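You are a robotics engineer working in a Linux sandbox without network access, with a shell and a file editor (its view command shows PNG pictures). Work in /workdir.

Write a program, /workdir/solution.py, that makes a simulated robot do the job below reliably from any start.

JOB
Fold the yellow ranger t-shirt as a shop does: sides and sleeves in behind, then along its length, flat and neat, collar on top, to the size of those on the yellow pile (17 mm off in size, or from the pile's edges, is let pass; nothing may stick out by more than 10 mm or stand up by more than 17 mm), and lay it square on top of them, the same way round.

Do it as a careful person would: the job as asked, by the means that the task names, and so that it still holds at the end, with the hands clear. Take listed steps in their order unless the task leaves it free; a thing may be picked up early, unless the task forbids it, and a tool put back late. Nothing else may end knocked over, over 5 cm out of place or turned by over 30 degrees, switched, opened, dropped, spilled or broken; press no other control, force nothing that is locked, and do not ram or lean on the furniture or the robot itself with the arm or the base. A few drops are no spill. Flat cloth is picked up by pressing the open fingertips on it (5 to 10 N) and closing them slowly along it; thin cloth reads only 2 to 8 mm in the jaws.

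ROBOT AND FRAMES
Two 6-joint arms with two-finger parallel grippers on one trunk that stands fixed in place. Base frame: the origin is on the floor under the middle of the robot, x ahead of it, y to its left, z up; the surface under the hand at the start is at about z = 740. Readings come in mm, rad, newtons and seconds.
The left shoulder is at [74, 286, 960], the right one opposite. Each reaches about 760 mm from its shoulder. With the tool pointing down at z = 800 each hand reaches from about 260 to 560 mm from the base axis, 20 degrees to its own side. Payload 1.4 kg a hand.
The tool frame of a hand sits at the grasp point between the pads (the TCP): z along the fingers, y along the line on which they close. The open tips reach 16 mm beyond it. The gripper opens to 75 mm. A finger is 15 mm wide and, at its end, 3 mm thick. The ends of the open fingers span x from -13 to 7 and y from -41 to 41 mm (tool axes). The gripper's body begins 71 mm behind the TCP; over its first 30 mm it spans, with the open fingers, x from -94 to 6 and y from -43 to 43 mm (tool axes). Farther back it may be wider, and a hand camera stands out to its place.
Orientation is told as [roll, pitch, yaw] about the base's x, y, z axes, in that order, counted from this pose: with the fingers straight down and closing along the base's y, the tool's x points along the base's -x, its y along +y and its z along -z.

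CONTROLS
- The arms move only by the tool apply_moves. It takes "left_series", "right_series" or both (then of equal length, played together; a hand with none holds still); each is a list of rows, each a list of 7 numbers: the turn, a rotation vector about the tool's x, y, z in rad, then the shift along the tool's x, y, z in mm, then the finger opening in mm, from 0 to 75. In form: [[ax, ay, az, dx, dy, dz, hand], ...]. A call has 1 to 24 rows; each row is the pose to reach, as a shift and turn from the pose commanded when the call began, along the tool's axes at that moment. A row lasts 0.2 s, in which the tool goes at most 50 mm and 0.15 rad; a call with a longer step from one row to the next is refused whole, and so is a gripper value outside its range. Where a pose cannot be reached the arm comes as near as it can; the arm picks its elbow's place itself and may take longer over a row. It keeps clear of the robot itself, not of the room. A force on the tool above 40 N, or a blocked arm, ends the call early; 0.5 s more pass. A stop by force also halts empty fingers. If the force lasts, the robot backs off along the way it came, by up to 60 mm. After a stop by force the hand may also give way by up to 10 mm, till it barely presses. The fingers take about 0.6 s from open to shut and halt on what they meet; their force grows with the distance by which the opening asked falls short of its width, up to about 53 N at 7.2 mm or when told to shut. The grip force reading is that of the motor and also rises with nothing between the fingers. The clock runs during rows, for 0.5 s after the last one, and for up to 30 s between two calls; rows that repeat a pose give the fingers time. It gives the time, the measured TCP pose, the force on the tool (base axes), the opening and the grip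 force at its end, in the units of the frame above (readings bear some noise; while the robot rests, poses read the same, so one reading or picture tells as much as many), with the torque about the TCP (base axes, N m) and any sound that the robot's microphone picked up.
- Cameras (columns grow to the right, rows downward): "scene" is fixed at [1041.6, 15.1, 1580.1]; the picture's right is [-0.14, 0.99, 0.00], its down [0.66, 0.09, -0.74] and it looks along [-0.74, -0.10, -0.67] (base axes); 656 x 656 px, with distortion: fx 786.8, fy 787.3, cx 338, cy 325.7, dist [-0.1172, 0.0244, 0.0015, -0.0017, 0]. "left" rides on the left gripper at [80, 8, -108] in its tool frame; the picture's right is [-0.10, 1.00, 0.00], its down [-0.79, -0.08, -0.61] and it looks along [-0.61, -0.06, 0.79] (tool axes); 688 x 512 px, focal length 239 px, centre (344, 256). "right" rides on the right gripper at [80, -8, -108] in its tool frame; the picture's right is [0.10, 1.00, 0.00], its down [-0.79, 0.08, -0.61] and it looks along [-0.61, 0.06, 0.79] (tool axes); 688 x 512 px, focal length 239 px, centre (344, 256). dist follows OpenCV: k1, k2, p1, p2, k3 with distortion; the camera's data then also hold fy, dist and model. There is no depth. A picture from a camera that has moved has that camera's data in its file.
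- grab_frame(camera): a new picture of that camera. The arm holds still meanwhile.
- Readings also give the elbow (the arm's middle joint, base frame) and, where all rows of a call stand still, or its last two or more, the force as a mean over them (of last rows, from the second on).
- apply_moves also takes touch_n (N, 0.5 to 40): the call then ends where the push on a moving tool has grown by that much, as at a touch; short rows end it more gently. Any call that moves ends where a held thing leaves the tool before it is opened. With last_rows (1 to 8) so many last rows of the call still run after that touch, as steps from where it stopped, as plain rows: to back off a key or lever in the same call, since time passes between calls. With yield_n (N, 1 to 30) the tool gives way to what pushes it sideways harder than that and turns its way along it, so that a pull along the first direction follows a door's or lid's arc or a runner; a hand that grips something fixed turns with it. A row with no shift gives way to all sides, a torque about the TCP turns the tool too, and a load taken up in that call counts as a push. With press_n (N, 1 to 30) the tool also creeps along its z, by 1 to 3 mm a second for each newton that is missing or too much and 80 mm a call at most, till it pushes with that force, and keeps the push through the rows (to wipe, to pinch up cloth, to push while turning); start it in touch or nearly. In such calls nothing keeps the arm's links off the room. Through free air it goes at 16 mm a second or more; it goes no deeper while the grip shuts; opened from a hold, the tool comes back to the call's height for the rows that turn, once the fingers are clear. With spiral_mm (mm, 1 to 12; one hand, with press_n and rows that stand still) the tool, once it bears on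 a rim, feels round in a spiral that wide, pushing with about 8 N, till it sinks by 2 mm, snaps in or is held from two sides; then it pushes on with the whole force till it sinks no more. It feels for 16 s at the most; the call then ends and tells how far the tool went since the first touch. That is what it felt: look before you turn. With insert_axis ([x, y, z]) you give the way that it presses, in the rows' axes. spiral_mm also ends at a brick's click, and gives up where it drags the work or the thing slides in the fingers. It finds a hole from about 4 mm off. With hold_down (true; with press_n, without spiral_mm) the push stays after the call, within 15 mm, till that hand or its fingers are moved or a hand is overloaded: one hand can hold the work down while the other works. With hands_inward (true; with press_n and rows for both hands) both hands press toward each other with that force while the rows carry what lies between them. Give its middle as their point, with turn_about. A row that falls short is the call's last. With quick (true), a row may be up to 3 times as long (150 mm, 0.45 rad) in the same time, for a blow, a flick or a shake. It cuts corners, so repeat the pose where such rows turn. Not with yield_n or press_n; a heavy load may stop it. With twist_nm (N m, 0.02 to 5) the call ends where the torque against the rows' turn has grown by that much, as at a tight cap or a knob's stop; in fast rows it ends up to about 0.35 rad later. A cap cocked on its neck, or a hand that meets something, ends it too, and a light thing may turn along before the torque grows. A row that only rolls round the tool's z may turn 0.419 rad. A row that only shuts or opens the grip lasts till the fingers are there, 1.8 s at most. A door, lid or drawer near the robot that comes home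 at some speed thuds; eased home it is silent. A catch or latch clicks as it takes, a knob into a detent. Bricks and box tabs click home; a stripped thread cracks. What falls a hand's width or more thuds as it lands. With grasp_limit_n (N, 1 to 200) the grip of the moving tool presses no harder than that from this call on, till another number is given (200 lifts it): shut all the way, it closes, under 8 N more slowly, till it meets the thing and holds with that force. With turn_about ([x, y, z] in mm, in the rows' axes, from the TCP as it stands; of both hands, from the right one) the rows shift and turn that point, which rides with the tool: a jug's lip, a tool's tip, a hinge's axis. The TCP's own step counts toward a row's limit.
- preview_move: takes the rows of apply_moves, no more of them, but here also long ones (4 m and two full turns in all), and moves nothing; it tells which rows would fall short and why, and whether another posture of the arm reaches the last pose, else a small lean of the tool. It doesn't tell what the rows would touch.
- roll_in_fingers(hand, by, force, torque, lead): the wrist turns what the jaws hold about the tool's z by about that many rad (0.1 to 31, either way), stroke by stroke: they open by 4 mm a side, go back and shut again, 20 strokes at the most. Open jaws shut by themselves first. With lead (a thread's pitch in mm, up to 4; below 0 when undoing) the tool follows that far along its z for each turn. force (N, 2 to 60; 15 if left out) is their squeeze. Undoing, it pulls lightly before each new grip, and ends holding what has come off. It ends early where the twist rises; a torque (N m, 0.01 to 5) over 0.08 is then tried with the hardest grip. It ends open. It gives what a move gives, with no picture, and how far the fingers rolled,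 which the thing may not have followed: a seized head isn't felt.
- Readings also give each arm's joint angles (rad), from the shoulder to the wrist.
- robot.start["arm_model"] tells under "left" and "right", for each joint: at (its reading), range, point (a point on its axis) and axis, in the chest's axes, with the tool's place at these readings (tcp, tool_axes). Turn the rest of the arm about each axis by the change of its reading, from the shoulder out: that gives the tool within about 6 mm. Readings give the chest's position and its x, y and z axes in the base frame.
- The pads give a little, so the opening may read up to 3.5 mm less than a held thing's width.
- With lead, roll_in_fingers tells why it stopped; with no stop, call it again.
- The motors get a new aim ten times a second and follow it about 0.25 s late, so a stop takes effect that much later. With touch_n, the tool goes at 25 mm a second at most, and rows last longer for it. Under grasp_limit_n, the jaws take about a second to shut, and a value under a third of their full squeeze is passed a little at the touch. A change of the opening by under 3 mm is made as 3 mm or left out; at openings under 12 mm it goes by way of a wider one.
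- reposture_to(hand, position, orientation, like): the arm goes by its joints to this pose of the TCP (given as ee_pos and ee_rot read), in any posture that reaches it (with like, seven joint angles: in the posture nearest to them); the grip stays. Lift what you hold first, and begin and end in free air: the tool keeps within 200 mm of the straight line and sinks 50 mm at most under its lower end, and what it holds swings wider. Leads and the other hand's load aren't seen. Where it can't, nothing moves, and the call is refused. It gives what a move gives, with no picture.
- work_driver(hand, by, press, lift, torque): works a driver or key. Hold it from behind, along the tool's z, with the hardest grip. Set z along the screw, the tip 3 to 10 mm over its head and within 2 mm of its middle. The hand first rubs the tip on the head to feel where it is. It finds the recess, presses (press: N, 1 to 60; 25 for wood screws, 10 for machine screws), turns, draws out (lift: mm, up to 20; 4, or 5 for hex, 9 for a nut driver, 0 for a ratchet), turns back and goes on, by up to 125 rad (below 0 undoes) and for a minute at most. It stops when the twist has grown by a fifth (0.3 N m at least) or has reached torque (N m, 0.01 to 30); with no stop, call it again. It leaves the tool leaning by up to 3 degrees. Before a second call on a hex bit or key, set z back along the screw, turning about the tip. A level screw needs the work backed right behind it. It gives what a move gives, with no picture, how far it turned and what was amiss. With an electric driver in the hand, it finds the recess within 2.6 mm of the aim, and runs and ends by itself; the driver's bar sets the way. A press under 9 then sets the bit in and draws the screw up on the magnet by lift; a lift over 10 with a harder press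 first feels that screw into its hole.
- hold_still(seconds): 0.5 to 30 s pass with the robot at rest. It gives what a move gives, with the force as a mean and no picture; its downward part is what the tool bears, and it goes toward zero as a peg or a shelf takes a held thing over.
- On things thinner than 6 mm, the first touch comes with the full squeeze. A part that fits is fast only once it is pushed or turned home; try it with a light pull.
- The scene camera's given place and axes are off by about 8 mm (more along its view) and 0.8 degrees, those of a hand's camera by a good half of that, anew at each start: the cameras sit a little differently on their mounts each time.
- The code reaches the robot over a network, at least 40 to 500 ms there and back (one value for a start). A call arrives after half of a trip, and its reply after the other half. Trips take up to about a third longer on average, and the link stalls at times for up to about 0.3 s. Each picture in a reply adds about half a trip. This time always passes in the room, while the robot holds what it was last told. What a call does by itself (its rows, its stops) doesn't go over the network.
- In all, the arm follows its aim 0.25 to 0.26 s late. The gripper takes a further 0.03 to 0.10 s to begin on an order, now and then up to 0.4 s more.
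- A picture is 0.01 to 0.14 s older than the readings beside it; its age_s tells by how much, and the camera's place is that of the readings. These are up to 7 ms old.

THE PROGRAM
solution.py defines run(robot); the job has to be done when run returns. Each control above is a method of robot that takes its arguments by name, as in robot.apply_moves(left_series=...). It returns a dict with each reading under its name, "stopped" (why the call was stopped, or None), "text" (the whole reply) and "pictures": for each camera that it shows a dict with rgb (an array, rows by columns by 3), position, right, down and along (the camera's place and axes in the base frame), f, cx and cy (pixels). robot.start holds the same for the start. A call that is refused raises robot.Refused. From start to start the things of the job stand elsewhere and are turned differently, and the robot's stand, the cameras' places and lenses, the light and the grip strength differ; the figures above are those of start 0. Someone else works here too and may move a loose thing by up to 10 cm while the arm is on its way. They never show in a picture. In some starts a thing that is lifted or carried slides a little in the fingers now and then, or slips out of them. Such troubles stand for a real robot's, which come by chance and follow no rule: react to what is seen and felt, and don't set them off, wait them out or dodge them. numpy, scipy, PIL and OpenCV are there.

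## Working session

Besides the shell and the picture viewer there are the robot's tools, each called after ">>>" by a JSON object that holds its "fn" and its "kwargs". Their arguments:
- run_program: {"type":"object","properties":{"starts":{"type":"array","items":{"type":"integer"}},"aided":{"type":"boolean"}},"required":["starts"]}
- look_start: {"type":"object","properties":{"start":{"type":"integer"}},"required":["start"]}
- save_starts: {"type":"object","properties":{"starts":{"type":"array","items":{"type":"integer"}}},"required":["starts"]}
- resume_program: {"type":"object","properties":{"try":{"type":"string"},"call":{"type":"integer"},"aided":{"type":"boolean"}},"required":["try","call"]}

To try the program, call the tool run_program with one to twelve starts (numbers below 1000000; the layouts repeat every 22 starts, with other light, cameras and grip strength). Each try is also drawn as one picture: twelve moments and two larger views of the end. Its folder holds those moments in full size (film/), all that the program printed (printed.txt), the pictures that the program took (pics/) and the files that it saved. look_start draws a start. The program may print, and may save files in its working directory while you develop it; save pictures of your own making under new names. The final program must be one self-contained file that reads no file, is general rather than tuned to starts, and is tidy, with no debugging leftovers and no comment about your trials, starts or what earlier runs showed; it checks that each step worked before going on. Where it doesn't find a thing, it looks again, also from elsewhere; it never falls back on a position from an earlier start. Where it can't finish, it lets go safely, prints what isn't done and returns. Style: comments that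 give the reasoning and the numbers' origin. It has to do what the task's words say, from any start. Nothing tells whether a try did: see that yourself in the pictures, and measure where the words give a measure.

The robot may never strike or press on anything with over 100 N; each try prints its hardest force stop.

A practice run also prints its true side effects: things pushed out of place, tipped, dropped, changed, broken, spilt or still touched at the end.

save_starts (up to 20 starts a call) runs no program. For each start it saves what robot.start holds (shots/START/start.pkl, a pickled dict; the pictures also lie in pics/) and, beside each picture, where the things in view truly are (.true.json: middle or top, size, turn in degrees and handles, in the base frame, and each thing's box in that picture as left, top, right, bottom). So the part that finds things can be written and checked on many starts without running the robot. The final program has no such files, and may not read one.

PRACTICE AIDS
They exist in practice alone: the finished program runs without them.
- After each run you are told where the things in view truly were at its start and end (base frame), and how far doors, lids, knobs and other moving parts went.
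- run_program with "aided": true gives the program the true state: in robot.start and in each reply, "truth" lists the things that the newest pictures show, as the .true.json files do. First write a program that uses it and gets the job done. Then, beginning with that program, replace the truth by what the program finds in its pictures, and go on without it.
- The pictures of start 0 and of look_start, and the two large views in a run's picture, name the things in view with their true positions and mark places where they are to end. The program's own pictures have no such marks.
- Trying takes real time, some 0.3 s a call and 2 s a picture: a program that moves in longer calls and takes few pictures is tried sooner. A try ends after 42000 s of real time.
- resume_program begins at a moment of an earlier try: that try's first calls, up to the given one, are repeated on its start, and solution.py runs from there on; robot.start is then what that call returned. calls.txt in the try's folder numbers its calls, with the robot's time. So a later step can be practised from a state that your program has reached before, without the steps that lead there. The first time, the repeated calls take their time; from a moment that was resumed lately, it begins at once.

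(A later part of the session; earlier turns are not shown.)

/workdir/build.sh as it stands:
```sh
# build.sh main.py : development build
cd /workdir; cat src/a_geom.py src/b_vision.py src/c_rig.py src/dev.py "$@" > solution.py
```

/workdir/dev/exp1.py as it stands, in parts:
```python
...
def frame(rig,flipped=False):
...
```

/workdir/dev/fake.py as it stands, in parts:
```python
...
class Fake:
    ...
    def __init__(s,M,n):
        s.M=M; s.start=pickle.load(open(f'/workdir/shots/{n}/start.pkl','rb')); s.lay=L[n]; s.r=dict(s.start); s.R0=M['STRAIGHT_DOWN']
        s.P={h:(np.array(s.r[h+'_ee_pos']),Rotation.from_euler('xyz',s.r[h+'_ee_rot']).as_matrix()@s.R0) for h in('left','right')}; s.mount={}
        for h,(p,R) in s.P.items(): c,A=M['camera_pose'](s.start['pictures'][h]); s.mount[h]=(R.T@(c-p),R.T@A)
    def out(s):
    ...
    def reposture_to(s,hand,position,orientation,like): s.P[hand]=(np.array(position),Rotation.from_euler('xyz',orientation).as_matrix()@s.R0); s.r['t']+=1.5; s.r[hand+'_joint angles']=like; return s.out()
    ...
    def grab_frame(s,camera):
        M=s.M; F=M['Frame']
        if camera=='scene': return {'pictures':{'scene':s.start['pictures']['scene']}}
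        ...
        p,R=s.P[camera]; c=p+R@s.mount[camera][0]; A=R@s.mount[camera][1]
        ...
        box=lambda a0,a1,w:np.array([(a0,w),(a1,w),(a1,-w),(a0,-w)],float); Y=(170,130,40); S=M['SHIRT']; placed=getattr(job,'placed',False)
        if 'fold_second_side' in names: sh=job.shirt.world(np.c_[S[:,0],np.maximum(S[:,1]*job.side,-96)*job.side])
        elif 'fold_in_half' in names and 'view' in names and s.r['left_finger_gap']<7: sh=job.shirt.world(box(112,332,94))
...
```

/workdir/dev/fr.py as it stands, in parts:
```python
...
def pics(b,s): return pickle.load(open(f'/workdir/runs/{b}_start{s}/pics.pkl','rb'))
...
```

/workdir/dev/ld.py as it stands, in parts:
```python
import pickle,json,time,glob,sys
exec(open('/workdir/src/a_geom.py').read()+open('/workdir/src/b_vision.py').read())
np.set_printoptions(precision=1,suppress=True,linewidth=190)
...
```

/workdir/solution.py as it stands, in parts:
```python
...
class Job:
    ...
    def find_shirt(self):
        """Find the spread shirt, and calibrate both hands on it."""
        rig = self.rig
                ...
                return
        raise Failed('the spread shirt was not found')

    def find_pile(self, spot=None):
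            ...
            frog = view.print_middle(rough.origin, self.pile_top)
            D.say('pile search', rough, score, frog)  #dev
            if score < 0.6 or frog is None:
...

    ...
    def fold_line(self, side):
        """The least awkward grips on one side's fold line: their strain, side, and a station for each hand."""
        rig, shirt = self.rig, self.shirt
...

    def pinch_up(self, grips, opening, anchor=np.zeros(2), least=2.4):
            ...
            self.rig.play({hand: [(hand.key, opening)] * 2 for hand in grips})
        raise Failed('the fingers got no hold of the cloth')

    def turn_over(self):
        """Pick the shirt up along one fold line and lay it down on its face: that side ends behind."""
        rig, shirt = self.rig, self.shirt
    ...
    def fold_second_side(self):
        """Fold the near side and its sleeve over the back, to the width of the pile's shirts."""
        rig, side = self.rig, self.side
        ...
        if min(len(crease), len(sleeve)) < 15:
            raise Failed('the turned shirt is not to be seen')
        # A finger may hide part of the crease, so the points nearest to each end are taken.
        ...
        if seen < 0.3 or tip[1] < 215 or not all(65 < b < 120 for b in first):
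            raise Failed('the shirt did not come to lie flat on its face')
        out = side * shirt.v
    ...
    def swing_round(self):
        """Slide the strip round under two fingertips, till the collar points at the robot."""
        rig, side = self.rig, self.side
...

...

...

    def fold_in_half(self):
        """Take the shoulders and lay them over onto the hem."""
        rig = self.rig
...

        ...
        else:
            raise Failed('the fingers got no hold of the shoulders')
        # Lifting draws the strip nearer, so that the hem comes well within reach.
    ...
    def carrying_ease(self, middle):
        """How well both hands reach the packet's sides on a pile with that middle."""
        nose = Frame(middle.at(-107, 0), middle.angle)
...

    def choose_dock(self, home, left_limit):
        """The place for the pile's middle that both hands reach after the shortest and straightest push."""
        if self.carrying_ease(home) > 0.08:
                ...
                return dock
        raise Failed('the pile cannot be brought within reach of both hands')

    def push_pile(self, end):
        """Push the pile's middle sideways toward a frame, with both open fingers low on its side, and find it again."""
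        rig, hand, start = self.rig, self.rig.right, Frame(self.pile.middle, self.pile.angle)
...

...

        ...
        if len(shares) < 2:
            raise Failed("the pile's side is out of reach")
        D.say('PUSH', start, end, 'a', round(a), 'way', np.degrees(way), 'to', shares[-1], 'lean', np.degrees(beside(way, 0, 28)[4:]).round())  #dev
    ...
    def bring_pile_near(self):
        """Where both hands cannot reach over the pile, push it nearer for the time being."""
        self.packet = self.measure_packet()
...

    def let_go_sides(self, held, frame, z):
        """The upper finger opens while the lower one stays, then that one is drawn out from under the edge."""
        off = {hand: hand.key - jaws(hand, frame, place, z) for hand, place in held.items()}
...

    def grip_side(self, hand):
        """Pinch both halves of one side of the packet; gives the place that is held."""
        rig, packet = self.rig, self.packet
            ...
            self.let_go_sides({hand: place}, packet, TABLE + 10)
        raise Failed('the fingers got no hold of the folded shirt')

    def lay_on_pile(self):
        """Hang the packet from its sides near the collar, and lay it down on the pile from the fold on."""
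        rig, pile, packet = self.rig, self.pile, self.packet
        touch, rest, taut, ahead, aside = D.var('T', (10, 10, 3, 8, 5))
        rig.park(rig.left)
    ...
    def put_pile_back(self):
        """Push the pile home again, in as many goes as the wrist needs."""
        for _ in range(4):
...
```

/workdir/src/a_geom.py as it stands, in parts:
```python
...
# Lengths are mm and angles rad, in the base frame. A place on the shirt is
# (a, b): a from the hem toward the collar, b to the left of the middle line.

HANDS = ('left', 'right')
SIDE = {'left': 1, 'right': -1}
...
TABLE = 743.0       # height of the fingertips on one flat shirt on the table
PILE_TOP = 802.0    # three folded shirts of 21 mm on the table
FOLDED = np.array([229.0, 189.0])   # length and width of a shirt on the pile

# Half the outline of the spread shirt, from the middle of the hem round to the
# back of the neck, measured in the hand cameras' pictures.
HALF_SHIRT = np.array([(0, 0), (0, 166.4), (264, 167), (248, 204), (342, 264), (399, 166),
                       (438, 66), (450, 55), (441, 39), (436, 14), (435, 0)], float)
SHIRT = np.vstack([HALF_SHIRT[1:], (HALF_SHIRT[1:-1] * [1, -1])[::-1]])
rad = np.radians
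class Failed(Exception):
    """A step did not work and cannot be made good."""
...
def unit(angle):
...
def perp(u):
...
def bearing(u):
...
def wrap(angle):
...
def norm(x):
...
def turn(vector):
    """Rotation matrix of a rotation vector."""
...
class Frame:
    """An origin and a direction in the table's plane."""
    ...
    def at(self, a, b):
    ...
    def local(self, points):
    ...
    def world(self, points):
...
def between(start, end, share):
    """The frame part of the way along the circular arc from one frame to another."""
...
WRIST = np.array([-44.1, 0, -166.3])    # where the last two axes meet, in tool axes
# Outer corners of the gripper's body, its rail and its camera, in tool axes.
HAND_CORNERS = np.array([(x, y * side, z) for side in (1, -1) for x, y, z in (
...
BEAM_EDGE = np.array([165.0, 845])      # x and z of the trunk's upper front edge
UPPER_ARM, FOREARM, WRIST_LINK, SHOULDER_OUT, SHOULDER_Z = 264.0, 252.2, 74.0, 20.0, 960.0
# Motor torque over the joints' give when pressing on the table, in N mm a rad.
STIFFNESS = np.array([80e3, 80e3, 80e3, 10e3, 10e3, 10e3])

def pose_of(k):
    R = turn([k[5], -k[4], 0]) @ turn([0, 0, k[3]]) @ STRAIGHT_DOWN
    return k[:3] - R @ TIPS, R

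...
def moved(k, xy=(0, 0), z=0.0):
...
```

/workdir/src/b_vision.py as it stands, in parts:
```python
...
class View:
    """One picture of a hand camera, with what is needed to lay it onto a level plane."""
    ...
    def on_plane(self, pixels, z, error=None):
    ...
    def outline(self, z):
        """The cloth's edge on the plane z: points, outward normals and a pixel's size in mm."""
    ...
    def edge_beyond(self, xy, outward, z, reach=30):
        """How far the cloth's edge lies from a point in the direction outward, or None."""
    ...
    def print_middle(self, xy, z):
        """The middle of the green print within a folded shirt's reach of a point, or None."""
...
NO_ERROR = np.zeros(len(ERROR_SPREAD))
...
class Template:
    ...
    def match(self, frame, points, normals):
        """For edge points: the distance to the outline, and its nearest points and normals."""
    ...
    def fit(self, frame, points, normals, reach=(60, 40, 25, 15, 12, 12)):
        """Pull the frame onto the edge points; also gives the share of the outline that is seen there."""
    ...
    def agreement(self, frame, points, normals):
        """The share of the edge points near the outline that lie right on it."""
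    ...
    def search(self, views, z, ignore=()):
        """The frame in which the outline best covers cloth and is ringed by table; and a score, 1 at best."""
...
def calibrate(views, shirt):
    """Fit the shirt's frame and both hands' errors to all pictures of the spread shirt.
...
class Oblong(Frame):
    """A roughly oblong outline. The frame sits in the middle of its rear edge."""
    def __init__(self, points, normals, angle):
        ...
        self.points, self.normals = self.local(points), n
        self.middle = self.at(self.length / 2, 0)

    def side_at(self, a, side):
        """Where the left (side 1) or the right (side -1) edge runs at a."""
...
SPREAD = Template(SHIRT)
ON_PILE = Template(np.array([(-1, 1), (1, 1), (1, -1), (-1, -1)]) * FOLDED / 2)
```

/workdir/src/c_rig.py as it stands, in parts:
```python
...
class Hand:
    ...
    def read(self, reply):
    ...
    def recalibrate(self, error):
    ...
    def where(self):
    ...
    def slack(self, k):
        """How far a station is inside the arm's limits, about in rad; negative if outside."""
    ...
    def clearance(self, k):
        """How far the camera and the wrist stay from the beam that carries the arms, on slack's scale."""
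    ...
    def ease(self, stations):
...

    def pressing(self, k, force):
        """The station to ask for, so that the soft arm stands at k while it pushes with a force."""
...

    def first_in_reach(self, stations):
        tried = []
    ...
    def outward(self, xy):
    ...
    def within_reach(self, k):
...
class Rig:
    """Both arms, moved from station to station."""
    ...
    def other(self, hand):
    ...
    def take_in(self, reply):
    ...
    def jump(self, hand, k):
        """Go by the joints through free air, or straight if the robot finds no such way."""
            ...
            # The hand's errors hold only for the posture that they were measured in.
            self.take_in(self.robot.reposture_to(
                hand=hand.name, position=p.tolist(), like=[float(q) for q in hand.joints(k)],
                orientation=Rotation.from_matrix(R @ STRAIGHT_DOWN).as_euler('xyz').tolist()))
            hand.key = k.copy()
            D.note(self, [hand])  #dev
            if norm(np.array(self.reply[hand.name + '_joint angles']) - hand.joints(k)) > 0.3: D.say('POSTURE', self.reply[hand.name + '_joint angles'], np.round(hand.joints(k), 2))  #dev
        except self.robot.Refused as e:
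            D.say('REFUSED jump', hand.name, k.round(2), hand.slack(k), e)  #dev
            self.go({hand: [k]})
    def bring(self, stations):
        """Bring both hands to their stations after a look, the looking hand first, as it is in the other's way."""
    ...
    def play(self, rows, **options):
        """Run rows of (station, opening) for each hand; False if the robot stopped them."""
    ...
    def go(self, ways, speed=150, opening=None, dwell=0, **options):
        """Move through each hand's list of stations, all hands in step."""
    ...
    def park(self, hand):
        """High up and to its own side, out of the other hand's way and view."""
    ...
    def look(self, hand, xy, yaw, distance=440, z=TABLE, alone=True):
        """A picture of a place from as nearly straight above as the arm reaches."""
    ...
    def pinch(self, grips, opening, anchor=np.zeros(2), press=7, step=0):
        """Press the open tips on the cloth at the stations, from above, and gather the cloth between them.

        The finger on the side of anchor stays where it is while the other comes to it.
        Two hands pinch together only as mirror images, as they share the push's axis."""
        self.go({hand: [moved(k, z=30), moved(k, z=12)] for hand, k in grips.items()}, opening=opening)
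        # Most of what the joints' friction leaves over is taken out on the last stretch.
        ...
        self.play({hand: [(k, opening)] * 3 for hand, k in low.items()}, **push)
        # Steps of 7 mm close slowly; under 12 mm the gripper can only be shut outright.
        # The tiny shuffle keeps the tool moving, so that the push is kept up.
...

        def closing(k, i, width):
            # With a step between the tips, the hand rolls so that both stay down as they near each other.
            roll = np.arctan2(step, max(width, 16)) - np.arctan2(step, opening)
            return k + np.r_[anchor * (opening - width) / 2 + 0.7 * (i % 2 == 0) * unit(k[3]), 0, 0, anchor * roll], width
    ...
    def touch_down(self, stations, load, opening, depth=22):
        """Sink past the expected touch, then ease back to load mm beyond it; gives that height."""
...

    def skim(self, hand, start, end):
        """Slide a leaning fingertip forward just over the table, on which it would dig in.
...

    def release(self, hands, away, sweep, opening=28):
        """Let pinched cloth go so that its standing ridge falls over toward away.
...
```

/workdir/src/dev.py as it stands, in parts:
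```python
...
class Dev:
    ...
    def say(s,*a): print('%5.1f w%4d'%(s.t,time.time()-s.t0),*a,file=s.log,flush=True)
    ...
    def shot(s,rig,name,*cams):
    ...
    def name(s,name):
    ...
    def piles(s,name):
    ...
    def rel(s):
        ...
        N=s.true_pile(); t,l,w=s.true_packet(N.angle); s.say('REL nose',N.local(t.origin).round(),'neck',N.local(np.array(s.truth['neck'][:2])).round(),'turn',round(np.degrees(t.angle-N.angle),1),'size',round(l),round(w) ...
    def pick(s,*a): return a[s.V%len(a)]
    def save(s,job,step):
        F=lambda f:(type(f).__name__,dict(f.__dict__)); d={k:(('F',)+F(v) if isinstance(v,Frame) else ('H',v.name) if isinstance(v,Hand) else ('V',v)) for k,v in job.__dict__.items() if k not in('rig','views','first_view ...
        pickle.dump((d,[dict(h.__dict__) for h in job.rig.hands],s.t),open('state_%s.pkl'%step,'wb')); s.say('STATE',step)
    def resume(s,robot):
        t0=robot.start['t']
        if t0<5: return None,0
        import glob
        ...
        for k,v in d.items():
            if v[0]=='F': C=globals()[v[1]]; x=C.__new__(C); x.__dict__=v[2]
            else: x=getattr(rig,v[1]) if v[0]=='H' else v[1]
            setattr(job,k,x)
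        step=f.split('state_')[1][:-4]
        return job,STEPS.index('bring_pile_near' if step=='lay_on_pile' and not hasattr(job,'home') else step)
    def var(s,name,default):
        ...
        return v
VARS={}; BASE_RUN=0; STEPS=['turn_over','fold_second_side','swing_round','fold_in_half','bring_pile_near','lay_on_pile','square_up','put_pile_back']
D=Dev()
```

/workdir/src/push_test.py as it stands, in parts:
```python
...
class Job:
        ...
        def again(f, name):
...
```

```bash
cd /workdir && cp src/d_job.py src/d_job_043.py && cp src/c_rig.py src/c_rig_043.py && python3 - <<'E'
import re
def edit(p):
    s=open(p).read()
    class E:
        def rep(_,a,b):
            nonlocal s
            assert s.count(a)==1,(s.count(a),a); s=s.replace(a,b)
        def cut(_,a,b,new=''):
            nonlocal s
            i=s.index(a); j=s.index(b,i) if b else len(s); s=s[:i]+new+s[j:]
        def save(_): open(p,'w').write(s)
    return E()
e=edit('src/a_geom.py')
e.cut("# Outer corners of the gripper's body","BASE = ")
e.cut("# Motor torque over","\n\ndef pose_of")
e.rep("""FOLDED = np.array([229.0, 189.0])   # length and width of a shirt on the pile
""","""FOLDED = np.array([229.0, 189.0])   # length and width of a shirt on the pile
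PRINT_AT = -27.5    # a pile shirt's print, from its middle toward the collar
FOLD_LINE = 100     # b of the first fold: half the folded width, and 5 for the bend
HELD_AT = 150       # a packet is carried this far from its fold, just short of the hem under it
""")
e.rep("""# (a, b): a from the hem toward the collar, b to the left of the middle line.
""","""# (a, b): a from the hem toward the collar, b to the left of the middle line.
# With both sides in, the shirt is a "strip"; folded in half as well, a "packet".
""")
e.save()
e=edit('src/c_rig.py')
e.cut("    def pressing(","    def first_in_reach")
e.cut("    def skim(","    def release(")
e.rep("""        The finger on the side of anchor stays where it is while the other comes to it.
""","""        The finger on the side of anchor stays where it is while the other comes to it.
        With a step, that finger stands so many mm higher than the other, on thick cloth.
""")
e.cut("        # Steps of 7 mm close slowly","        def closing","""        # Steps of some mm close slowly; under 12 mm the gripper can only be shut outright.
        widths = [*np.linspace(opening, 13, round((opening - 13) / (5 if step else 7)) + 1)[1:], 0, 0]

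""")
e.rep("""            # With a step between the tips, the hand rolls so that both stay down as they near each other.
""","""            # Over a step, the hand rolls so that both tips stay down as they near each other.
            # The tiny shuffle keeps the tool moving, so that the push is kept up.
""")
e.rep("""            self.take_in(self.robot.reposture_to(""","""            reply = self.take_in(self.robot.reposture_to(""")
e.rep("""            hand.key = k.copy()
            D.note""","""            hand.key = k.copy()
            if reply['stopped'] and norm((hand.where() - k)[:3]) > 30:
                hand.key = hand.where()
                raise Failed('the %s arm was stopped on its way' % hand.name)
            D.note""")
e.save()
E
cat > src/d_job.py <<'E'
# ----------------------------------------------------------------------- job

def jaws(hand, frame, place, z, opening=0, share=1):
    """The station that holds a packet's side, with its lower fingertip at a place in the frame.

    The hand leans 55 degrees, which leaves the cloth almost level, and points 55 degrees
    inward, which keeps its camera clear of the packet and of the trunk."""
    k = np.r_[frame.at(*place), z, frame.angle, unit(frame.angle - hand.side * rad(55)) * rad(55) * share]
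    k[:3] -= hand.side * pose_of(k)[1][:, 1] * opening / 2
    return k


class Job:
    def __init__(self, robot):
        self.rig = Rig(robot)
        self.views = [View(hand, robot.start['pictures'][hand.name]) for hand in self.rig.hands]
        self.pile = self.home = None
        self.pile_top = PILE_TOP

    # ---- finding things

    def find_shirt(self):
        """Find the spread shirt, and calibrate both hands on it."""
        rig = self.rig
        guess = SPREAD.search(self.views[:2], TABLE)[0].at(220, 0)
        for spot in (np.clip(guess, (380, -200), (540, 200)), (450, 0), (450, 200), (450, -200)):
            for hand in rig.hands:
                hand.recalibrate(NO_ERROR)
            views = [rig.look(hand, np.array(spot, float), rad(-75 * hand.side)) for hand in rig.hands]
            shirt, score = SPREAD.search(views, TABLE)
            D.say('search', shirt, score)  #dev
            if score < 0.5:
                continue
            shirt = calibrate(views, shirt)
            # Views from several sides and heights tell the joints' offsets apart.
            for hand in rig.hands[::-1]:
                for a, b, yaw, distance in ((200, 0, 45, 440), (60, 120, 10, 270), (320, 150, -60, 270)):
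                    views.append(rig.look(hand, shirt.at(a, b * hand.side), rad(yaw * hand.side), distance))
            shirt = calibrate(views, shirt)
            outlines = [view.outline(TABLE)[:2] for view in views]
            seen = SPREAD.fit(shirt, *map(np.vstack, zip(*outlines)), reach=())[1]
            # A view that disagrees means that the shirt was moved meanwhile.
            agree = min(SPREAD.agreement(shirt, *outline) for outline in outlines)
            D.say('shirt', shirt, 'seen', seen, 'agree', agree)  #dev
            if seen > 0.85 and agree > 0.6:
                self.shirt, self.views = shirt, self.views[:2] + views
                self.taken = shirt.world((SHIRT - [220, 0]) * 1.1 + [220, 0])
                return
        raise Failed('the spread shirt was not found')

    def find_pile(self, expected=None):
        """Find the pile and the way its collars point, if need be near the frame expected for its middle."""
        z, ignore = self.pile_top - 12, [self.taken]
        spot = (expected or ON_PILE.search(self.views, z, ignore)[0]).origin
        for spot, yaw in ((spot, 0), (spot, -50), ((400, -450), 50), ((400, -650), 0)):
            view = self.rig.look(self.rig.right, np.array(spot, float), rad(yaw), 380, z)
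            rough, score = ON_PILE.search([view], z, ignore)
            if score > 0.5 and norm(rough.origin - spot) > 40:
                view = self.rig.look(self.rig.right, rough.origin, rad(yaw), 380, z)
                rough, score = ON_PILE.search([view], z, ignore)
            printed = view.print_middle(rough.origin, self.pile_top)
            D.say('pile search', rough, score, printed)  #dev
            if score < 0.6 or printed is None:
                continue
            points, normals, _ = view.outline(z)
            near = (abs(rough.local(points)) < 140).all(1) & ((normals * (points - rough.origin)).sum(1) > 50)
            try:
                pile = Oblong(points[near], normals[near], rough.angle)
                # The print lies off the middle, away from the collar.
                pile = Oblong(points[near], normals[near], expected.angle if expected else bearing(pile.middle.origin - printed))
            except Failed:
                continue
            D.say('pile', pile, pile.local(printed).round())  #dev
            if (abs([pile.length, pile.width] - FOLDED) < 32).all():
                self.pile, self.printed = pile, printed
                return
        raise Failed('no neat pile is to be seen')

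    def find_things(self):
        self.find_shirt()
        self.find_pile()

    def shirt_edge(self, view, z, xy, reach):
        """Points and normals of the cloth's edge round a place, without those of the pile."""
        points, normals, _ = view.outline(z)
        off_pile = np.ones(len(points), bool)
        for height in (TABLE, (TABLE + PILE_TOP) / 2, PILE_TOP):
            q = self.pile.local(view.on_plane(view.edge, height)) - [FOLDED[0] / 2, 0]
            off_pile &= (abs(q) > FOLDED / 2 + 15).any(1)
        keep = off_pile & (norm(points - xy) < reach)
        return points[keep], normals[keep]

    def measure(self, name, expected, length, z, looks):
        """The outline of the strip or the packet, which must have about that length and the pile's width.

        Each group of looks, (hand, yaw), is judged together; the next is for looking again."""
        xy = expected.at(length / 2, 0)
        for group in looks:
            edges = [self.shirt_edge(self.rig.look(hand, xy, yaw, z=z), z, xy, length / 2 + 120) for hand, yaw in group]
            try:
                found = Oblong(*map(np.vstack, zip(*edges)), expected.angle)
                if len(edges) > 1: D.say('each', [Oblong(*e, expected.angle) for e in edges])  #dev
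            except Failed:
                continue
            D.say(name, found, [(round(found.side_at(a, 1)), round(found.side_at(a, -1))) for a in (40, length / 2, length - 50)])  #dev
            if abs(found.length - length) < 45 and abs(found.width - FOLDED[1]) < 45:
                return found
            xy = found.middle.origin
        raise Failed('the folded shirt has not come out in shape')

    def measure_strip(self):
        yaw = (self.shirt.angle - rad(30)) % np.pi - rad(60)
        return self.measure('strip', self.shirt, 430, TABLE + 5, [[(self.rig.right, yaw)], [(self.rig.left, -yaw)]])

    def measure_packet(self):
        # A thick packet looks skewed from one side, so both hands look.
        looks = [[(hand, -hand.side * rad(yaw)) for hand in self.rig.hands] for yaw in (30, -20)]
        return self.measure('packet', self.shirt, 215, TABLE + 10, looks)

    # ---- folding

    def fold_line(self, side):
        """The least awkward grips on one side's fold line: their strain, side, and a station for each hand."""
        rig, shirt = self.rig, self.shirt
        total, grips = 0, {}
        # Each hand grips as near its end of the line, as square to it and as upright as it can.
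        for hand, places in zip((rig.right, rig.left)[::side], ((40, 50, 60, 70), (380, 365, 350, 335))):
            options = []
            for a, twist, lean in product(places, rad([0, 15, 30]), rad(np.arange(-24, 41, 4))):
                yaw = shirt.angle + side * twist
                k = np.r_[shirt.at(a, side * FOLD_LINE), TABLE, yaw, lean * unit(yaw)]
                beyond = -min(0, hand.slack(k), hand.clearance(moved(k, z=-25)))
                options.append((abs(a - places[0]) / 100 + twist + 2 * lean**2 + 20 * beyond, k))
            strain, grips[hand] = min(options, key=lambda option: option[0])
            total += strain
        return total, side, grips

    def pinch_up(self, hand, k, opening, anchor=np.zeros(2), least=2.4):
        """Pinch, and try again wider and harder while the jaws read less than the layers wanted."""
        for more in range(4):
            self.rig.pinch({hand: k}, opening + 3 * more, anchor, press=7 + more)
            if hand.gap >= least:
                return
            self.rig.play({hand: [(hand.key, opening)] * 2})
        raise Failed('the fingers got no hold of the cloth')

    def approach_shirt(self):
        """Choose the first fold line and bring the hem's hand over it, making sure that the shirt still lies there."""
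        rig = self.rig
        for _ in range(3):
            _, self.side, grips = min(map(self.fold_line, (1, -1)))
            self.hem_hand, self.collar_hand = hand, _ = grips
            D.say('side', self.side, [(self.shirt.local(k[:2]).round(), np.degrees(k[3:]).round()) for k in grips.values()])  #dev
            k = grips[hand]
            rig.park(self.collar_hand)
            rig.jump(hand, hand.station(k[:2], TABLE + 60, k[3], k[4:]))
            points, normals = self.shirt_edge(rig.view(hand), TABLE, k[:2], 350)
            D.say('THERE', len(points), np.mean(SPREAD.match(self.shirt, points, normals)[0] < 15))  #dev
            if np.sum(SPREAD.match(self.shirt, points, normals)[0] < 15) > 0.5 * len(points):
                return grips
            self.find_things()
        raise Failed('the shirt does not stay where it was seen')

    def lay_face_down(self, grips, inward, aside):
        """Lift the shirt by its fold line till it hangs, and lay it out from the free sleeve on.

        It is laid across the table, where both hands reach all of it."""
        rig, shirt, side = self.rig, self.shirt, self.side
        a_hem, a_collar = (shirt.local(k[:2])[0] for k in grips.values())
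        half, middle = (a_collar - a_hem) / 2, sum(grips.values())[:2] / 2
        pile_edge = max(self.pile.at(a, FOLDED[1] / 2)[1] for a in (0, FOLDED[0]))
        self.work_y = max(0, pile_edge + 272)
        angle = rad(80) * side
        laid = Frame(np.array([490, self.work_y + 5]) - 215 * unit(angle), angle)
        back = side * laid.v
        # The jaws hold 23 mm of cloth, which fall outward when they open.
        end = laid.at(a_hem + half, 0) - back * (FOLD_LINE - 23)
        hang = end + 370 * back

        def both(steps):
            ways = {hand: [] for hand in grips}
            for xy, share, height in steps:
                yaw = shirt.angle + share * (angle - shirt.angle)
                if 0 < share < 1:
                    # The hem hangs down beside its hand, and must not brush the trunk's beam.
                    xy = np.maximum(xy, [BEAM_EDGE[0] + 45 + (half + a_hem) * np.cos(yaw), -np.inf])
                for hand, end_a, lean in zip(grips, (-half - 3 * share, half + 3 * share),
                                             ((grips[self.hem_hand][4:] + aside) * (1 - share), np.zeros(2))):
                    ways[hand].append(hand.station(xy + end_a * unit(yaw), TABLE + height,
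                                                   grips[hand][3] + yaw - shirt.angle, lean))
            return ways

        rig.go(both([(middle + 10 * inward, 0, 50), (middle + 40 * inward, 0.15, 180),
                     ((middle + hang) / 2 + 25 * inward, 0.55, 320), (hang - 45 * back, 0.9, 365), (hang, 1, 365)]),
               speed=170, dwell=2)
        D.say('held', *[hand.gap for hand in grips]); D.shot(rig, 'hangS', 'scene')  #dev
        holding = min(hand.gap for hand in grips) > 1
        rig.go(both([(hang + (end + 15 * back - hang) * s, 1, 10 + 310 * (1 - s)) for s in (0.1, 0.25, 0.5, 0.75, 1)]
                    + [(end, 1, 3)]))
        rig.release(rig.hands, -back, sweep=12)
        self.shirt = laid
        if not holding:
            raise Failed('the shirt slipped out of the fingers')

    def measure_turned(self):
        """Measure the shirt on its face; gives how far the outline of its open half is out of shape at most."""
        rig, side = self.rig, self.side
        xy = self.shirt.at(215, 140 * side)
        for hand in rig.right, rig.left:
            points, normals = self.shirt_edge(rig.look(hand, xy, self.shirt.angle - side * np.pi / 2, z=TABLE + 2), TABLE + 2, xy, 400)
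            D.name('S')  #dev
            open_half = side * self.shirt.local(points)[:, 1] > -45
            shirt, seen = SPREAD.fit(self.shirt, points[open_half], normals[open_half])
            q, n = shirt.local(points) * [1, side], shirt.local(normals + shirt.origin) * [1, side]
            crease = q[(abs(q[:, 0] - 205) < 185) & (n[:, 1] < -0.7) & (q[:, 1] < 0)]
            sleeve = q[(abs(q[:, 0] - 340) < 60) & (q[:, 1] < 300)]
            if seen > 0.2 and min(len(crease), len(sleeve)) > 15:
                break
        else:
            raise Failed('the turned shirt is not to be seen')
        self.shirt = shirt
        # A finger may hide part of the crease, so the points nearest to each end are taken.
        self.crease = np.array([-np.median(crease[np.argsort(abs(crease[:, 0] - a))[:45], 1]) for a in (70, 340)])
        self.sleeve_tip = sleeve[sleeve[:, 1] > sleeve[:, 1].max() - 4].mean(0)
        out_of_shape = cKDTree(q).query(SPREAD.points[SPREAD.points[:, 1] > 30])[0].max()
        D.say('after S', shirt, 'seen', seen, 'first', np.round(self.crease), 'tip', self.sleeve_tip.round(), 'OUT', round(out_of_shape))  #dev
        return out_of_shape

    def turn_over(self):
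        """Pick the shirt up along one fold line and lay it down on its face: that side ends behind."""
        rig, grips = self.rig, self.approach_shirt()
        side, hem_hand, collar_hand = self.side, self.hem_hand, self.collar_hand
        # The near hand leans out of the way of the other arm.
        k, aside = grips[hem_hand], side * self.shirt.v * rad(35)
        self.pinch_up(hem_hand, k, 46)
        rig.go({hem_hand: [hem_hand.station(hem_hand.key[:2], TABLE + 15, k[3], k[4:] + aside)]})
        k = grips[collar_hand]
        rig.jump(collar_hand, collar_hand.station(k[:2], TABLE + 60, k[3], k[4:]))
        self.pinch_up(collar_hand, k, 46)
        self.lay_face_down(grips, -side * self.shirt.v, aside)
        # Small wrinkles are pulled out later; with a large one the shirt is hung up by its crease once more.
        allowed = (24, 32, 45)
        allowed = D.var('REDO', allowed)  #dev
        for limit in allowed:
            if self.measure_turned() < limit and (abs(self.crease - 92) < 28).all():
                return
            if limit != allowed[-1]:
                back = side * self.shirt.v
                grips = {hand: hand.station(self.shirt.at(a, -side * (b - 5)), TABLE + 1, self.shirt.angle, back * rad(3), level=True)
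                         for hand, a, b in zip(grips, (40, 380), self.crease)}
                rig.bring({hand: hand.within_reach(moved(k, z=60)) for hand, k in grips.items()})
                for hand, k in grips.items():
                    self.pinch_up(hand, k, 38, back)
                self.lay_face_down({hand: moved(k, 19 * back) for hand, k in grips.items()}, back, 0)
        raise Failed('the shirt did not come to lie flat on its face')

    def fold_second_side(self):
        """Fold the near side and its sleeve over the back, to the width of the pile's shirts."""
        rig, side, shirt, tip = self.rig, self.side, self.shirt, self.sleeve_tip
        out = side * shirt.v
        folds = np.clip(FOLDED[1] - self.crease + [-1, 2], 84, 110)
        edges = {self.hem_hand: shirt.at(35, side * 166), self.collar_hand: shirt.at(tip[0] - 10, side * (tip[1] - 8))}
        held, yaws = {}, {self.hem_hand: shirt.angle, self.collar_hand: shirt.angle - side * np.pi}
        rig.bring({hand: hand.station(edge - 10 * out, TABLE + 60, yaws[hand]) for hand, edge in edges.items()})
        for hand, edge in edges.items():
            offset = rig.view(hand).edge_beyond(edge, out, TABLE)
            D.say('edge', hand.name, offset)  #dev
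            # No more than 30 mm of the edge go into the jaws: so short a piece springs flat again.
            held[hand] = edge + ((offset or 0) - 30) * out
            self.pinch_up(hand, hand.station(held[hand] + 20 * out, TABLE, yaws[hand], level=True), 40, -out, least=1.5)
        ways = {}
        # Each hand goes over a flattened half circle round the fold, so that the cloth stays slack.
        for (hand, xy), fold, rest in zip(held.items(), folds, (4, 9)):
            a, b = shirt.local(xy) * [1, side]
            radius = b - fold
            ways[hand] = [hand.station(shirt.at(a, side * (fold + radius * np.cos(np.pi * s) + 4 * s)),
                                       TABLE + rest * s + (0.6 * radius + 8) * np.sin(np.pi * s), yaws[hand])
                          for s in np.linspace(0.2, 1, 8)]
        rig.go(ways, speed=120)
        rig.release(rig.hands, -out, sweep=22)

    def swing_round(self):
        """Slide the strip round under two fingertips, till the collar points at the robot."""
        rig, side = self.rig, self.side
        strip = self.measure_strip()
        D.name('B')  #dev
        # The cloth lags some 10 degrees behind the fingers.
        angle, lag = rad(186) * side, rad(10) * side
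        goal = np.array([460, max(38 + 7 * side, self.work_y - 22)])

        def ends(s, heights):
            now = Frame(strip.at(215, 0) * (1 - s) + goal * s, strip.angle + (angle - strip.angle) * s)
            stretch = 4 * min(4 * s, 1)
            collar, hem = self.collar_hand, self.hem_hand
            return {collar: collar.station(now.at(160 + stretch, 0), heights[collar], now.angle - side * np.pi,
                                           (0, -side * rad(15) * s)),
                    hem: hem.station(now.at(-180 - stretch, 0), heights[hem],
                                     strip.angle - side * np.pi / 2 + (angle - strip.angle) * 0.7 * s)}

        stations = ends(0, {self.collar_hand: TABLE + 6, self.hem_hand: TABLE + 2})
        rig.bring({hand: moved(k, z=60) for hand, k in stations.items()})
        heights = rig.touch_down(stations, load=10, opening=13)
        steps = [ends(s, heights) for s in np.linspace(0.1, 1, 10)]
        rig.go({hand: [step[hand] for step in steps] for hand in rig.hands}, speed=120)
        rig.go({hand: [hand.within_reach(moved(hand.key, z=70))] for hand in rig.hands})
        self.shirt = Frame(goal - 215 * unit(angle - lag), angle - lag)

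    def fold_in_half(self):
        """Take the shoulders and lay them over onto the hem."""
        rig = self.rig
        strip = self.measure_strip()
        D.name('R')  #dev
        ahead = wrap(strip.angle - np.pi)
        across = {hand: -hand.side * (np.clip(abs(strip.side_at(380, -hand.side)), strip.width / 2 - 8, 100) - 16)
                  for hand in rig.hands}

        def station(hand, a, z, level=False, wider=20, tilt=0):
            # The hands stand side by side only if they lean apart. In the air they
            # aim wider, as the soft arms give way before the cloth between them is taut.
            return hand.station(strip.at(a, across[hand] - wider * hand.side), z, ahead - hand.side * np.pi / 2,
                                hand.side * strip.v * rad(33) + strip.u * rad(tilt), level)

        held, empty = {}, rig.hands
        rig.bring({hand: station(hand, 425, TABLE + 60) for hand in rig.hands})
        # One fingertip lands on the shoulder, the other on the table, some 3 mm lower.
        # The hand's true tilt is known to a few degrees only, so further tries vary it.
        for dip, depth in ((4, 32), (2, 42), (8, 36), (0, 38), (5, 48)):
            for hand in empty:
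                offset = rig.view(hand).edge_beyond(strip.at(425, across[hand]), strip.u, TABLE + 2)
                D.say('edge', hand.name, offset)  #dev
                held[hand] = 425 + (offset or 0) - depth
            rig.pinch({hand: station(hand, held[hand] + 20, TABLE + 1, level=True, wider=0, tilt=-dip) for hand in empty}, 40, -strip.u)
            empty = [hand for hand in empty if hand.gap < 1.4]
            if not empty:
                break
            rig.play({hand: [(hand.key, 40)] * 2 for hand in empty})
            rig.go({hand: [moved(hand.key, z=30), station(hand, 425, TABLE + 60)] for hand in empty})
        else:
            raise Failed('the fingers got no hold of the shoulders')
        # Lifting draws the strip nearer, so that the hem comes well within reach.
        rig.go({hand: [station(hand, a + da, TABLE + z) for da, z in ((25, 85), (85, 170), (-60, 150), (-130, 130))]
                for hand, a in held.items()}, speed=120)
        drawn = [rig.view(hand).edge_beyond(strip.at(70, 0), -strip.u, TABLE, reach=90) for hand in rig.hands]
        D.name('halfH')  #dev
        D.say('drawn', drawn)  #dev
        hem = 70 - np.mean([x for x in drawn if x is not None] or [-80])
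        # The point at 398 comes to lie on the hem: that gives the pile's length, with the collar beyond the hem.
        rig.go({hand: [station(hand, hem + 398 - a + da, TABLE + z, tilt=tilt) for da, z, tilt in ((70, 98, 3), (15, 53, 8), (0, 18, 10))]
                for hand, a in held.items()}, speed=120)
        rig.release(rig.hands, -strip.u, sweep=22, opening=30)
        self.shirt = Frame(strip.at(hem + 220, 0), ahead)

    # ---- onto the pile

    def carrying_ease(self, middle):
        """How well both hands reach the packet's sides on a pile with that middle."""
        fold = Frame(middle.at(-107, 0), middle.angle)
        return min(hand.ease([jaws(hand, fold, (HELD_AT, b * hand.side), PILE_TOP + 10, 35) for b in (58, 120)]
                             + [jaws(hand, fold, (80, 55 * hand.side), PILE_TOP + 90)]) for hand in self.rig.hands)

    def choose_dock(self, home, left_limit):
        """The place for the pile's middle that both hands reach after the shortest and straightest push."""
        if self.carrying_ease(home) > 0.08:
            return home
        arcs = [(length + 1200 * slip**2 + 200 * swing**2, length, slip, swing) for length, slip, swing in product(
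            range(40, 400, 20), rad(np.arange(-20, 21, 5)), rad(np.arange(-48, 49, 8))) if abs(swing) < length / 220]
        for _, length, slip, swing in sorted(arcs):
            dock = Frame(home.origin + length * perp(unit(home.angle + swing / 2 + slip)), home.angle + swing)
            if dock.origin[0] >= min(home.origin[0], 345) and dock.origin[1] < left_limit and self.carrying_ease(dock) > 0.14:
                return dock
        raise Failed('the pile cannot be brought within reach of both hands')

    def push_pile(self, end):
        """Push the pile's middle sideways toward a frame, with both open fingers low on its side, and find it again."""
        rig, hand, start = self.rig, self.rig.right, self.pile.middle
        swing = wrap(end.angle - start.angle)
        along, across = Frame(start.origin, start.angle + swing / 2).local(end.origin)
        face = -np.sign(across)
        # The fingers straddle the line on which the table's friction acts; it has a lever of some 80 mm against turning.
        a = np.clip((80**2 * swing + face * FOLDED[1] / 2 * along) / across - 8, -50, 35)

        def beside(way, share, gap=0, z=0):
            now, over = between(start, end, share), 0
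            for _ in range(3):
                k = np.r_[now.at(a, face * (FOLDED[1] / 2 - 2 + gap + over)), TABLE + 3 + face + z,
                          now.angle + face * way[0], -face * now.v * way[1]]
                if face < 0:
                    k = hand.within_reach(k)
                # A hand that has to lean over a far pile meets its top edge first.
                over = 55 * max(0, face * k[4:] @ now.v)
            return moved(k, z=25 * abs(k[4:] @ now.u))

        def reached(way):
            return list(takewhile(lambda share: hand.ease([beside(way, share)]) > -0.02, np.linspace(0, 1, 9)))

        # The fingers' straight edges face the pile as far as the wrist can turn. Their other
        # edges sweep out to the hand's body, so with those the hand leans well back.
        way = (np.pi / 2, 0)
        if face > 0 and max(reached(way), default=0) < min(1, 45 / abs(across)):
            way = (-np.pi / 2, rad(40))
        shares = reached(way)
        if len(shares) < 2:
            raise Failed("the pile's side is out of reach")
        D.say('PUSH', start, end, 'a', round(a), 'way', np.degrees(way), 'to', shares[-1], 'lean', np.degrees(beside(way, 0, 28)[4:]).round())  #dev
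        rig.jump(hand, hand.within_reach(beside(way, 0, 28, 100)))
        rig.go({hand: [beside(way, 0, 28, 10)]}, opening=75, speed=100)
        rig.go({hand: [beside(way, 0, 28), beside(way, 0, 5)]}, speed=60)
        # The joints' friction leaves the tips up to a centimetre off in height, and the lowest shirt is only 21 mm thick.
        rise = 0.6 * np.clip((hand.key - hand.where())[2], -8, 8)
        rig.go({hand: [beside(way, share, 0, rise) for share in shares[1:]]}, speed=80)
        rig.go({hand: [beside(way, shares[-1], 30, 8), hand.within_reach(beside(way, shares[-1], 35, 110))]})
        self.pile.middle = between(start, end, shares[-1])
        self.find_pile(self.pile.middle)
        D.piles('pushed')  #dev

    def bring_pile_near(self):
        """Where both hands cannot reach over the pile, push it nearer for the time being."""
        self.packet = self.measure_packet()
        D.name('H')  #dev
        self.taken = self.packet.world(np.array([(-20, 120), (240, 120), (240, -120), (-20, -120)]))
        self.find_pile(self.pile.middle)
        self.home = self.pile.middle
        # The right hand needs some 90 mm between the two to get low beside the packet.
        dock = self.choose_dock(self.home, self.packet.middle.origin[1] - FOLDED[1] - 96)
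        D.say('DOCK', self.home, dock)  #dev
        if dock is not self.home:
            self.push_pile(dock)

    def let_go_sides(self, held, frame, z):
        """The upper finger opens while the lower one stays, then that one is drawn out from under the edge."""
        off = {hand: hand.key - jaws(hand, frame, place, z) for hand, place in held.items()}
        self.rig.play({hand: [(off[hand] + jaws(hand, frame, place, z, width - 8), width) for width in (22, 38, 38)]
                       for hand, place in held.items()})
        self.rig.go({hand: [hand.within_reach(off[hand] + jaws(hand, frame, place + [0, back * hand.side], z + rise, 30))
                            for back, rise in ((20, 0), (50, 3), (60, 10), (65, 60))] for hand, place in held.items()}, speed=120)

    def grip_side(self, hand):
        """Pinch both halves of one side of the packet; gives the place that is held."""
        rig, packet = self.rig, self.packet
        out = hand.side * packet.v
        edge = packet.at(HELD_AT, packet.side_at(HELD_AT, hand.side))
        # One fingertip lands on the packet, the other on the table, about a centimetre lower.
        for depth, step in ((42, 9), (44, 13), (48, 8), (42, 11)):
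            opening = depth + 13
            attitude = hand.station(edge - (depth + 15) * out, TABLE + 20, packet.angle,
                                    -out * np.arctan2(step, opening), level=True)[3:]
            rig.jump(hand, np.r_[edge, TABLE + 70, attitude])
            edge = edge + (rig.view(hand).edge_beyond(edge, out, TABLE + 3) or 0) * out
            rig.pinch({hand: np.r_[edge - (depth - opening / 2) * out, TABLE + 4, attitude]}, opening, -out, step=step)
            place = packet.local(edge - (depth - 4) * out)
            rig.go({hand: [hand.within_reach(jaws(hand, packet, place, TABLE + z, share=share))
                           for z, share in ((25, 0.5), (40, 0.9))]}, speed=100)
            # This gives the arm a fresh aim, free of what the push has added to it.
            rig.jump(hand, hand.key)
            rig.go({hand: [hand.within_reach(jaws(hand, packet, place, TABLE + 12))]}, speed=100)
            D.say('SIDE', hand.name[0], hand.gap)  #dev
            # The upper half alone reads under 5 mm in the jaws.
            if hand.gap > 4.9:
                return place
            self.let_go_sides({hand: place}, packet, TABLE + 12)
        raise Failed('the fingers got no hold of the folded shirt')

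    def lay_on_pile(self):
        """Hang the packet from its sides near the collar, and lay it down on the pile from the fold on.

        It must not be dragged there: the pile's top shirt would go along."""
        rig, packet = self.rig, self.packet
        touch, rest, taut, ahead, bias = 10, 10, 6, -1, 2.5
        touch, rest, taut, ahead, bias = D.var('T', (touch, rest, taut, ahead, bias))  #dev
        rig.park(rig.left)
        held = {hand: self.grip_side(hand) + [0, taut * hand.side] for hand in (rig.right, rig.left)}
        # The print gives the place of the pile's top shirt best. The left hand, reaching
        # far across, sags back by some 5 mm, which the turn makes up for.
        middle = Frame(self.printed - PRINT_AT * self.pile.u, self.pile.angle - rad(bias))
        self.goal = goal = Frame(middle.at(ahead - packet.length / 2, -sum(held.values())[1] / 2), middle.angle)

        def both(steps):
            return {hand: [hand.within_reach(jaws(hand, between(packet, goal, share), place - [behind, 0], z))
                           for share, behind, z in steps] for hand, place in held.items()}

        high = PILE_TOP + HELD_AT + 30
        rig.go(both([(0, 0, TABLE + 30), (0, 30, TABLE + 110), (0, 80, high), (0.33, 90, high), (0.67, 100, high),
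                     (1, HELD_AT - 45, high)]), speed=130, dwell=3)
        D.shot(rig, 'hang', 'scene'); D.say('held', rig.left.gap, rig.right.gap)  #dev
        holding = min(hand.gap for hand in held) > 2
        rig.go(both([(1, (HELD_AT - touch) * s, PILE_TOP + rest + 8 + (HELD_AT - 15) * s) for s in (0.88, 0.7, 0.5, 0.25, 0.1)]), speed=100)
        miss = {hand: np.clip((hand.key - hand.where())[:3], -8, 8) for hand in held}
        rig.go({hand: [moved(k, 0.7 * miss[hand][:2], 0.5 * miss[hand][2])]
                for hand, (k,) in both([(1, 0, PILE_TOP + rest)]).items()}, speed=60)
        D.say('AT', *[(goal.local(h.where()[:2]) - held[h]).round() for h in rig.hands], *[round(h.where()[2] - PILE_TOP) for h in rig.hands])  #dev
        # A finger that has met the pile early is eased off it.
        rig.go({hand: [moved(hand.key, z=max(0, (hand.where() - hand.key)[2] - 6))] for hand in held})
        self.let_go_sides(held, goal, PILE_TOP + rest)
        self.pile_top += 21
        if not holding:
            raise Failed('the folded shirt slipped out of the fingers')

    def pat_flat(self):
        """Press the air out of the folds with the open fingertips, and see that the pile is still neat."""
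        rig, hand = self.rig, self.rig.right
        D.placed(self, 'one')  #dev
        spots = [(a, -55) for a in (166, 118, 70, 22)] + [(a, 55) for a in (22, 70, 118, 166)]
        stations = [moved(hand.station(self.goal.at(a, b), PILE_TOP + 62, self.goal.angle, level=True), z=-62) for a, b in spots]
        rig.jump(hand, moved(stations[0], z=60))
        rig.go({hand: [moved(k, z=z) for k in stations for z in (50, 20, -2, 20, 50)]}, opening=50, speed=120)
        D.placed(self, 'pat')  #dev
        self.find_pile(self.pile.middle)

    def put_pile_back(self):
        """Push the pile home again, in as many goes as the wrist needs."""
        for _ in range(4):
            if not self.home or self.pile.middle.local(self.home.origin)[1] > -15:
                break
            self.push_pile(self.home)
        D.piles('end')  #dev
        if self.home and norm(self.pile.middle.origin - self.home.origin) > 45:
            raise Failed('the pile is not back in its place')

    def let_go(self):
        """Set down whatever the hands hold, and open them."""
        rig = self.rig
        shut = [hand for hand in rig.hands if hand.opening == 0]
        if shut:
            over_pile = any(norm(hand.key[:2] - self.pile.middle.origin) < 200 for hand in shut)
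            z = (self.pile_top if over_pile else TABLE) + 20
            rig.go({hand: [hand.within_reach(moved(hand.key, z=min(0, z - hand.key[2])))] for hand in shut}, speed=80)
            rig.play({hand: [(hand.key, 40)] * 3 for hand in shut})

    def clear_hands(self):
        low = [hand for hand in self.rig.hands if hand.key[2] < self.pile_top + 60]
        if low:
            self.rig.go({hand: [hand.within_reach(moved(hand.key, z=80))] for hand in low})
        for hand in self.rig.hands:
            self.rig.park(hand)


def carry_out(robot, steps):
    """Do the steps in turn; at the first that fails, say what is left undone."""
    for i, (step, _) in enumerate(steps):
        try:
            if D.skip(step): continue  #dev
            step()
        except (Failed, robot.Refused) as trouble:
            D.say(traceback.format_exc())  #dev
            print('Not done: %s. Reason: %s.' % (', '.join(name for _, name in steps[i:]), trouble))
            return False
    return True


def run(robot):
    job = Job(robot)
    job = D.begin(robot, job)  #dev
    done = carry_out(robot, [
        (job.find_things, 'finding the shirt and the pile'),
        (job.turn_over, 'folding the first side in'),
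        (job.fold_second_side, 'folding the second side in'),
        (job.swing_round, 'turning the shirt round'),
        (job.fold_in_half, 'folding it along its length'),
        (job.bring_pile_near, 'getting at the pile'),
        (job.lay_on_pile, 'laying the shirt on the pile'),
        (job.pat_flat, 'leaving it flat and square')])
    if not done:
        carry_out(robot, [(job.let_go, 'letting go'), (job.clear_hands, 'clearing the hands')])
    done &= carry_out(robot, [(job.put_pile_back, 'putting the pile back')])
    done &= carry_out(robot, [(job.clear_hands, 'clearing the hands')])
    if done:
        print('The shirt lies folded on the pile.')
E
python3 - <<'E'
p='/workdir/src/b_vision.py'; s=open(p).read()
s=s.replace("        self.middle = self.at(self.length / 2, 0)\n","        self.middle = Frame(self.at(self.length / 2, 0), self.angle)\n"); open(p,'w').write(s)
p='/workdir/src/dev.py'; s=open(p).read()
s=s.replace("    def pick(s,*a)","""    def placed(s,job,name):
        pile=job.pile; hand=job.rig.right; job.rig.look(hand,pile.middle.origin,pile.angle+rad(75),370,PILE_TOP+14)
        s.pics[-1][2].update(pile=dict(pile.__dict__,middle=pile.middle.origin),packet=dict(job.packet.__dict__,middle=0)); s.name(name); s.rel()
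        job.rig.go({hand:[hand.within_reach(moved(hand.key,-75*hand.outward(hand.key[:2])))]}); job.rig.view(hand); s.pics[-1]=(name+'2',)+s.pics[-1][1:]; pickle.dump(s.pics,open('pics.pkl','wb'))
    def begin(s,robot,job):
        s.V=s.start//22; old,s.first=s.resume(robot); s.job=old or job; return s.job
    def skip(s,step):
        n=step.__name__
        if s.first and n!=s.first: return True
        s.first=None
        if n in STEPS: s.save(s.job,n)
    def pick(s,*a)""")
s=s.replace("F=lambda f:(type(f).__name__,dict(f.__dict__));","F=lambda f:(type(f).__name__,{k:v for k,v in f.__dict__.items() if k!='middle'});")
s=s.replace("x.__dict__=v[2]\n","x.__dict__=v[2]; x.middle=Frame(x.at(getattr(x,'length',0)/2,0),x.angle)\n")
s=s.replace("return None,0","return None,None").replace("return job,STEPS.index('bring_pile_near' if step=='lay_on_pile' and not hasattr(job,'home') else step)","return job,step").replace("'square_up'","'pat_flat'")
open(p,'w').write(s)
p='/workdir/dev/fake.py'; s=open(p).read()
s=s.replace("if 'fold_second_side' in names:","if 'fold_second_side' in names or 'measure_turned' in names:")
open(p,'w').write(s)
E
bash build.sh src/d_job.py; python3 dev/fake.py 0 3 15 19 2>&1 | cut -c1-400; echo "VARS={'REDO':[(-1,32,45)]}" >> solution.py;  python3 dev/fake.py 0 3 14 2>&1 | cut -c1-400; grep "THERE\|OUT" /tmp/dry_start14/log.txt
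```

```text
The shirt lies folded on the pile.
-- 0 t 224 []
The shirt lies folded on the pile.
-- 3 t 219 ['40. l -0.05 4 [ 171.  220. 1108.] [-80.  35. -26.]']
The shirt lies folded on the pile.
-- 15 t 235 []
The shirt lies folded on the pile.
-- 19 t 223 ['38. r -0.1 s [ 696. -165.  782.] [-5. 36. -3.]']
The shirt lies folded on the pile.
-- 0 t 257 ['65. l -0.29 s [607. 151. 756.] [80. -4. -4.]', '66. l -0.28 s [607. 151. 747.] [80. -4. -4.]', '67. l -0.28 s [607. 151. 747.] [80. -4. -4.]', '69. l -0.27 s [604. 153. 747.] [80. -4. -4.]', '71. l -0.2 s [587. 153. 783.] [80. -4. -4.]']
The shirt lies folded on the pile.
-- 3 t 253 ['40. l -0.05 4 [ 171.  220. 1108.] [-80.  35. -26.]', '67. r -0.35 s [607. -52. 756.] [-80.  -8.  29.]', '68. r -0.35 s [607. -52. 747.] [-80.  -8.  29.]', '69. r -0.35 s [607. -52. 747.] [-80.  -8.  29.]', '71. r -0.34 s [604. -53. 747.] [-80.  -8.  29.]', '73. r -0.25 s [585. -42. 783.] [-80.  -8.  29.]', '74. l -0.05 4 [ 171.  220. 1108.] [-80.  35. -26.]', '74. r -0.18 s [585. -52.
The shirt lies folded on the pile.
-- 14 t 232 ['65. l -0.2 s [606. 244. 756.] [80.  1. 21.]', '66. l -0.2 s [606. 244. 747.] [80.  1. 21.]', '67. l -0.2 s [606. 244. 747.] [80.  1. 21.]', '69. l -0.18 s [603. 245. 747.] [80.  1. 21.]', '71. l -0.12 s [588. 257. 783.] [80.  1. 21.]', '72. l -0.05 s [585. 250. 769.] [80.  2. 14.]']
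 21.0 w   2 THERE 831 1.0
 55.5 w   2 after S (451,-114 80.0) seen 0.5612128146453089 first [96. 96.] tip [338. 259.] OUT 4
 88.9 w   2 after S (451,-114 80.0) seen 0.5612128146453089 first [96. 96.] tip [338. 259.] OUT 4
```

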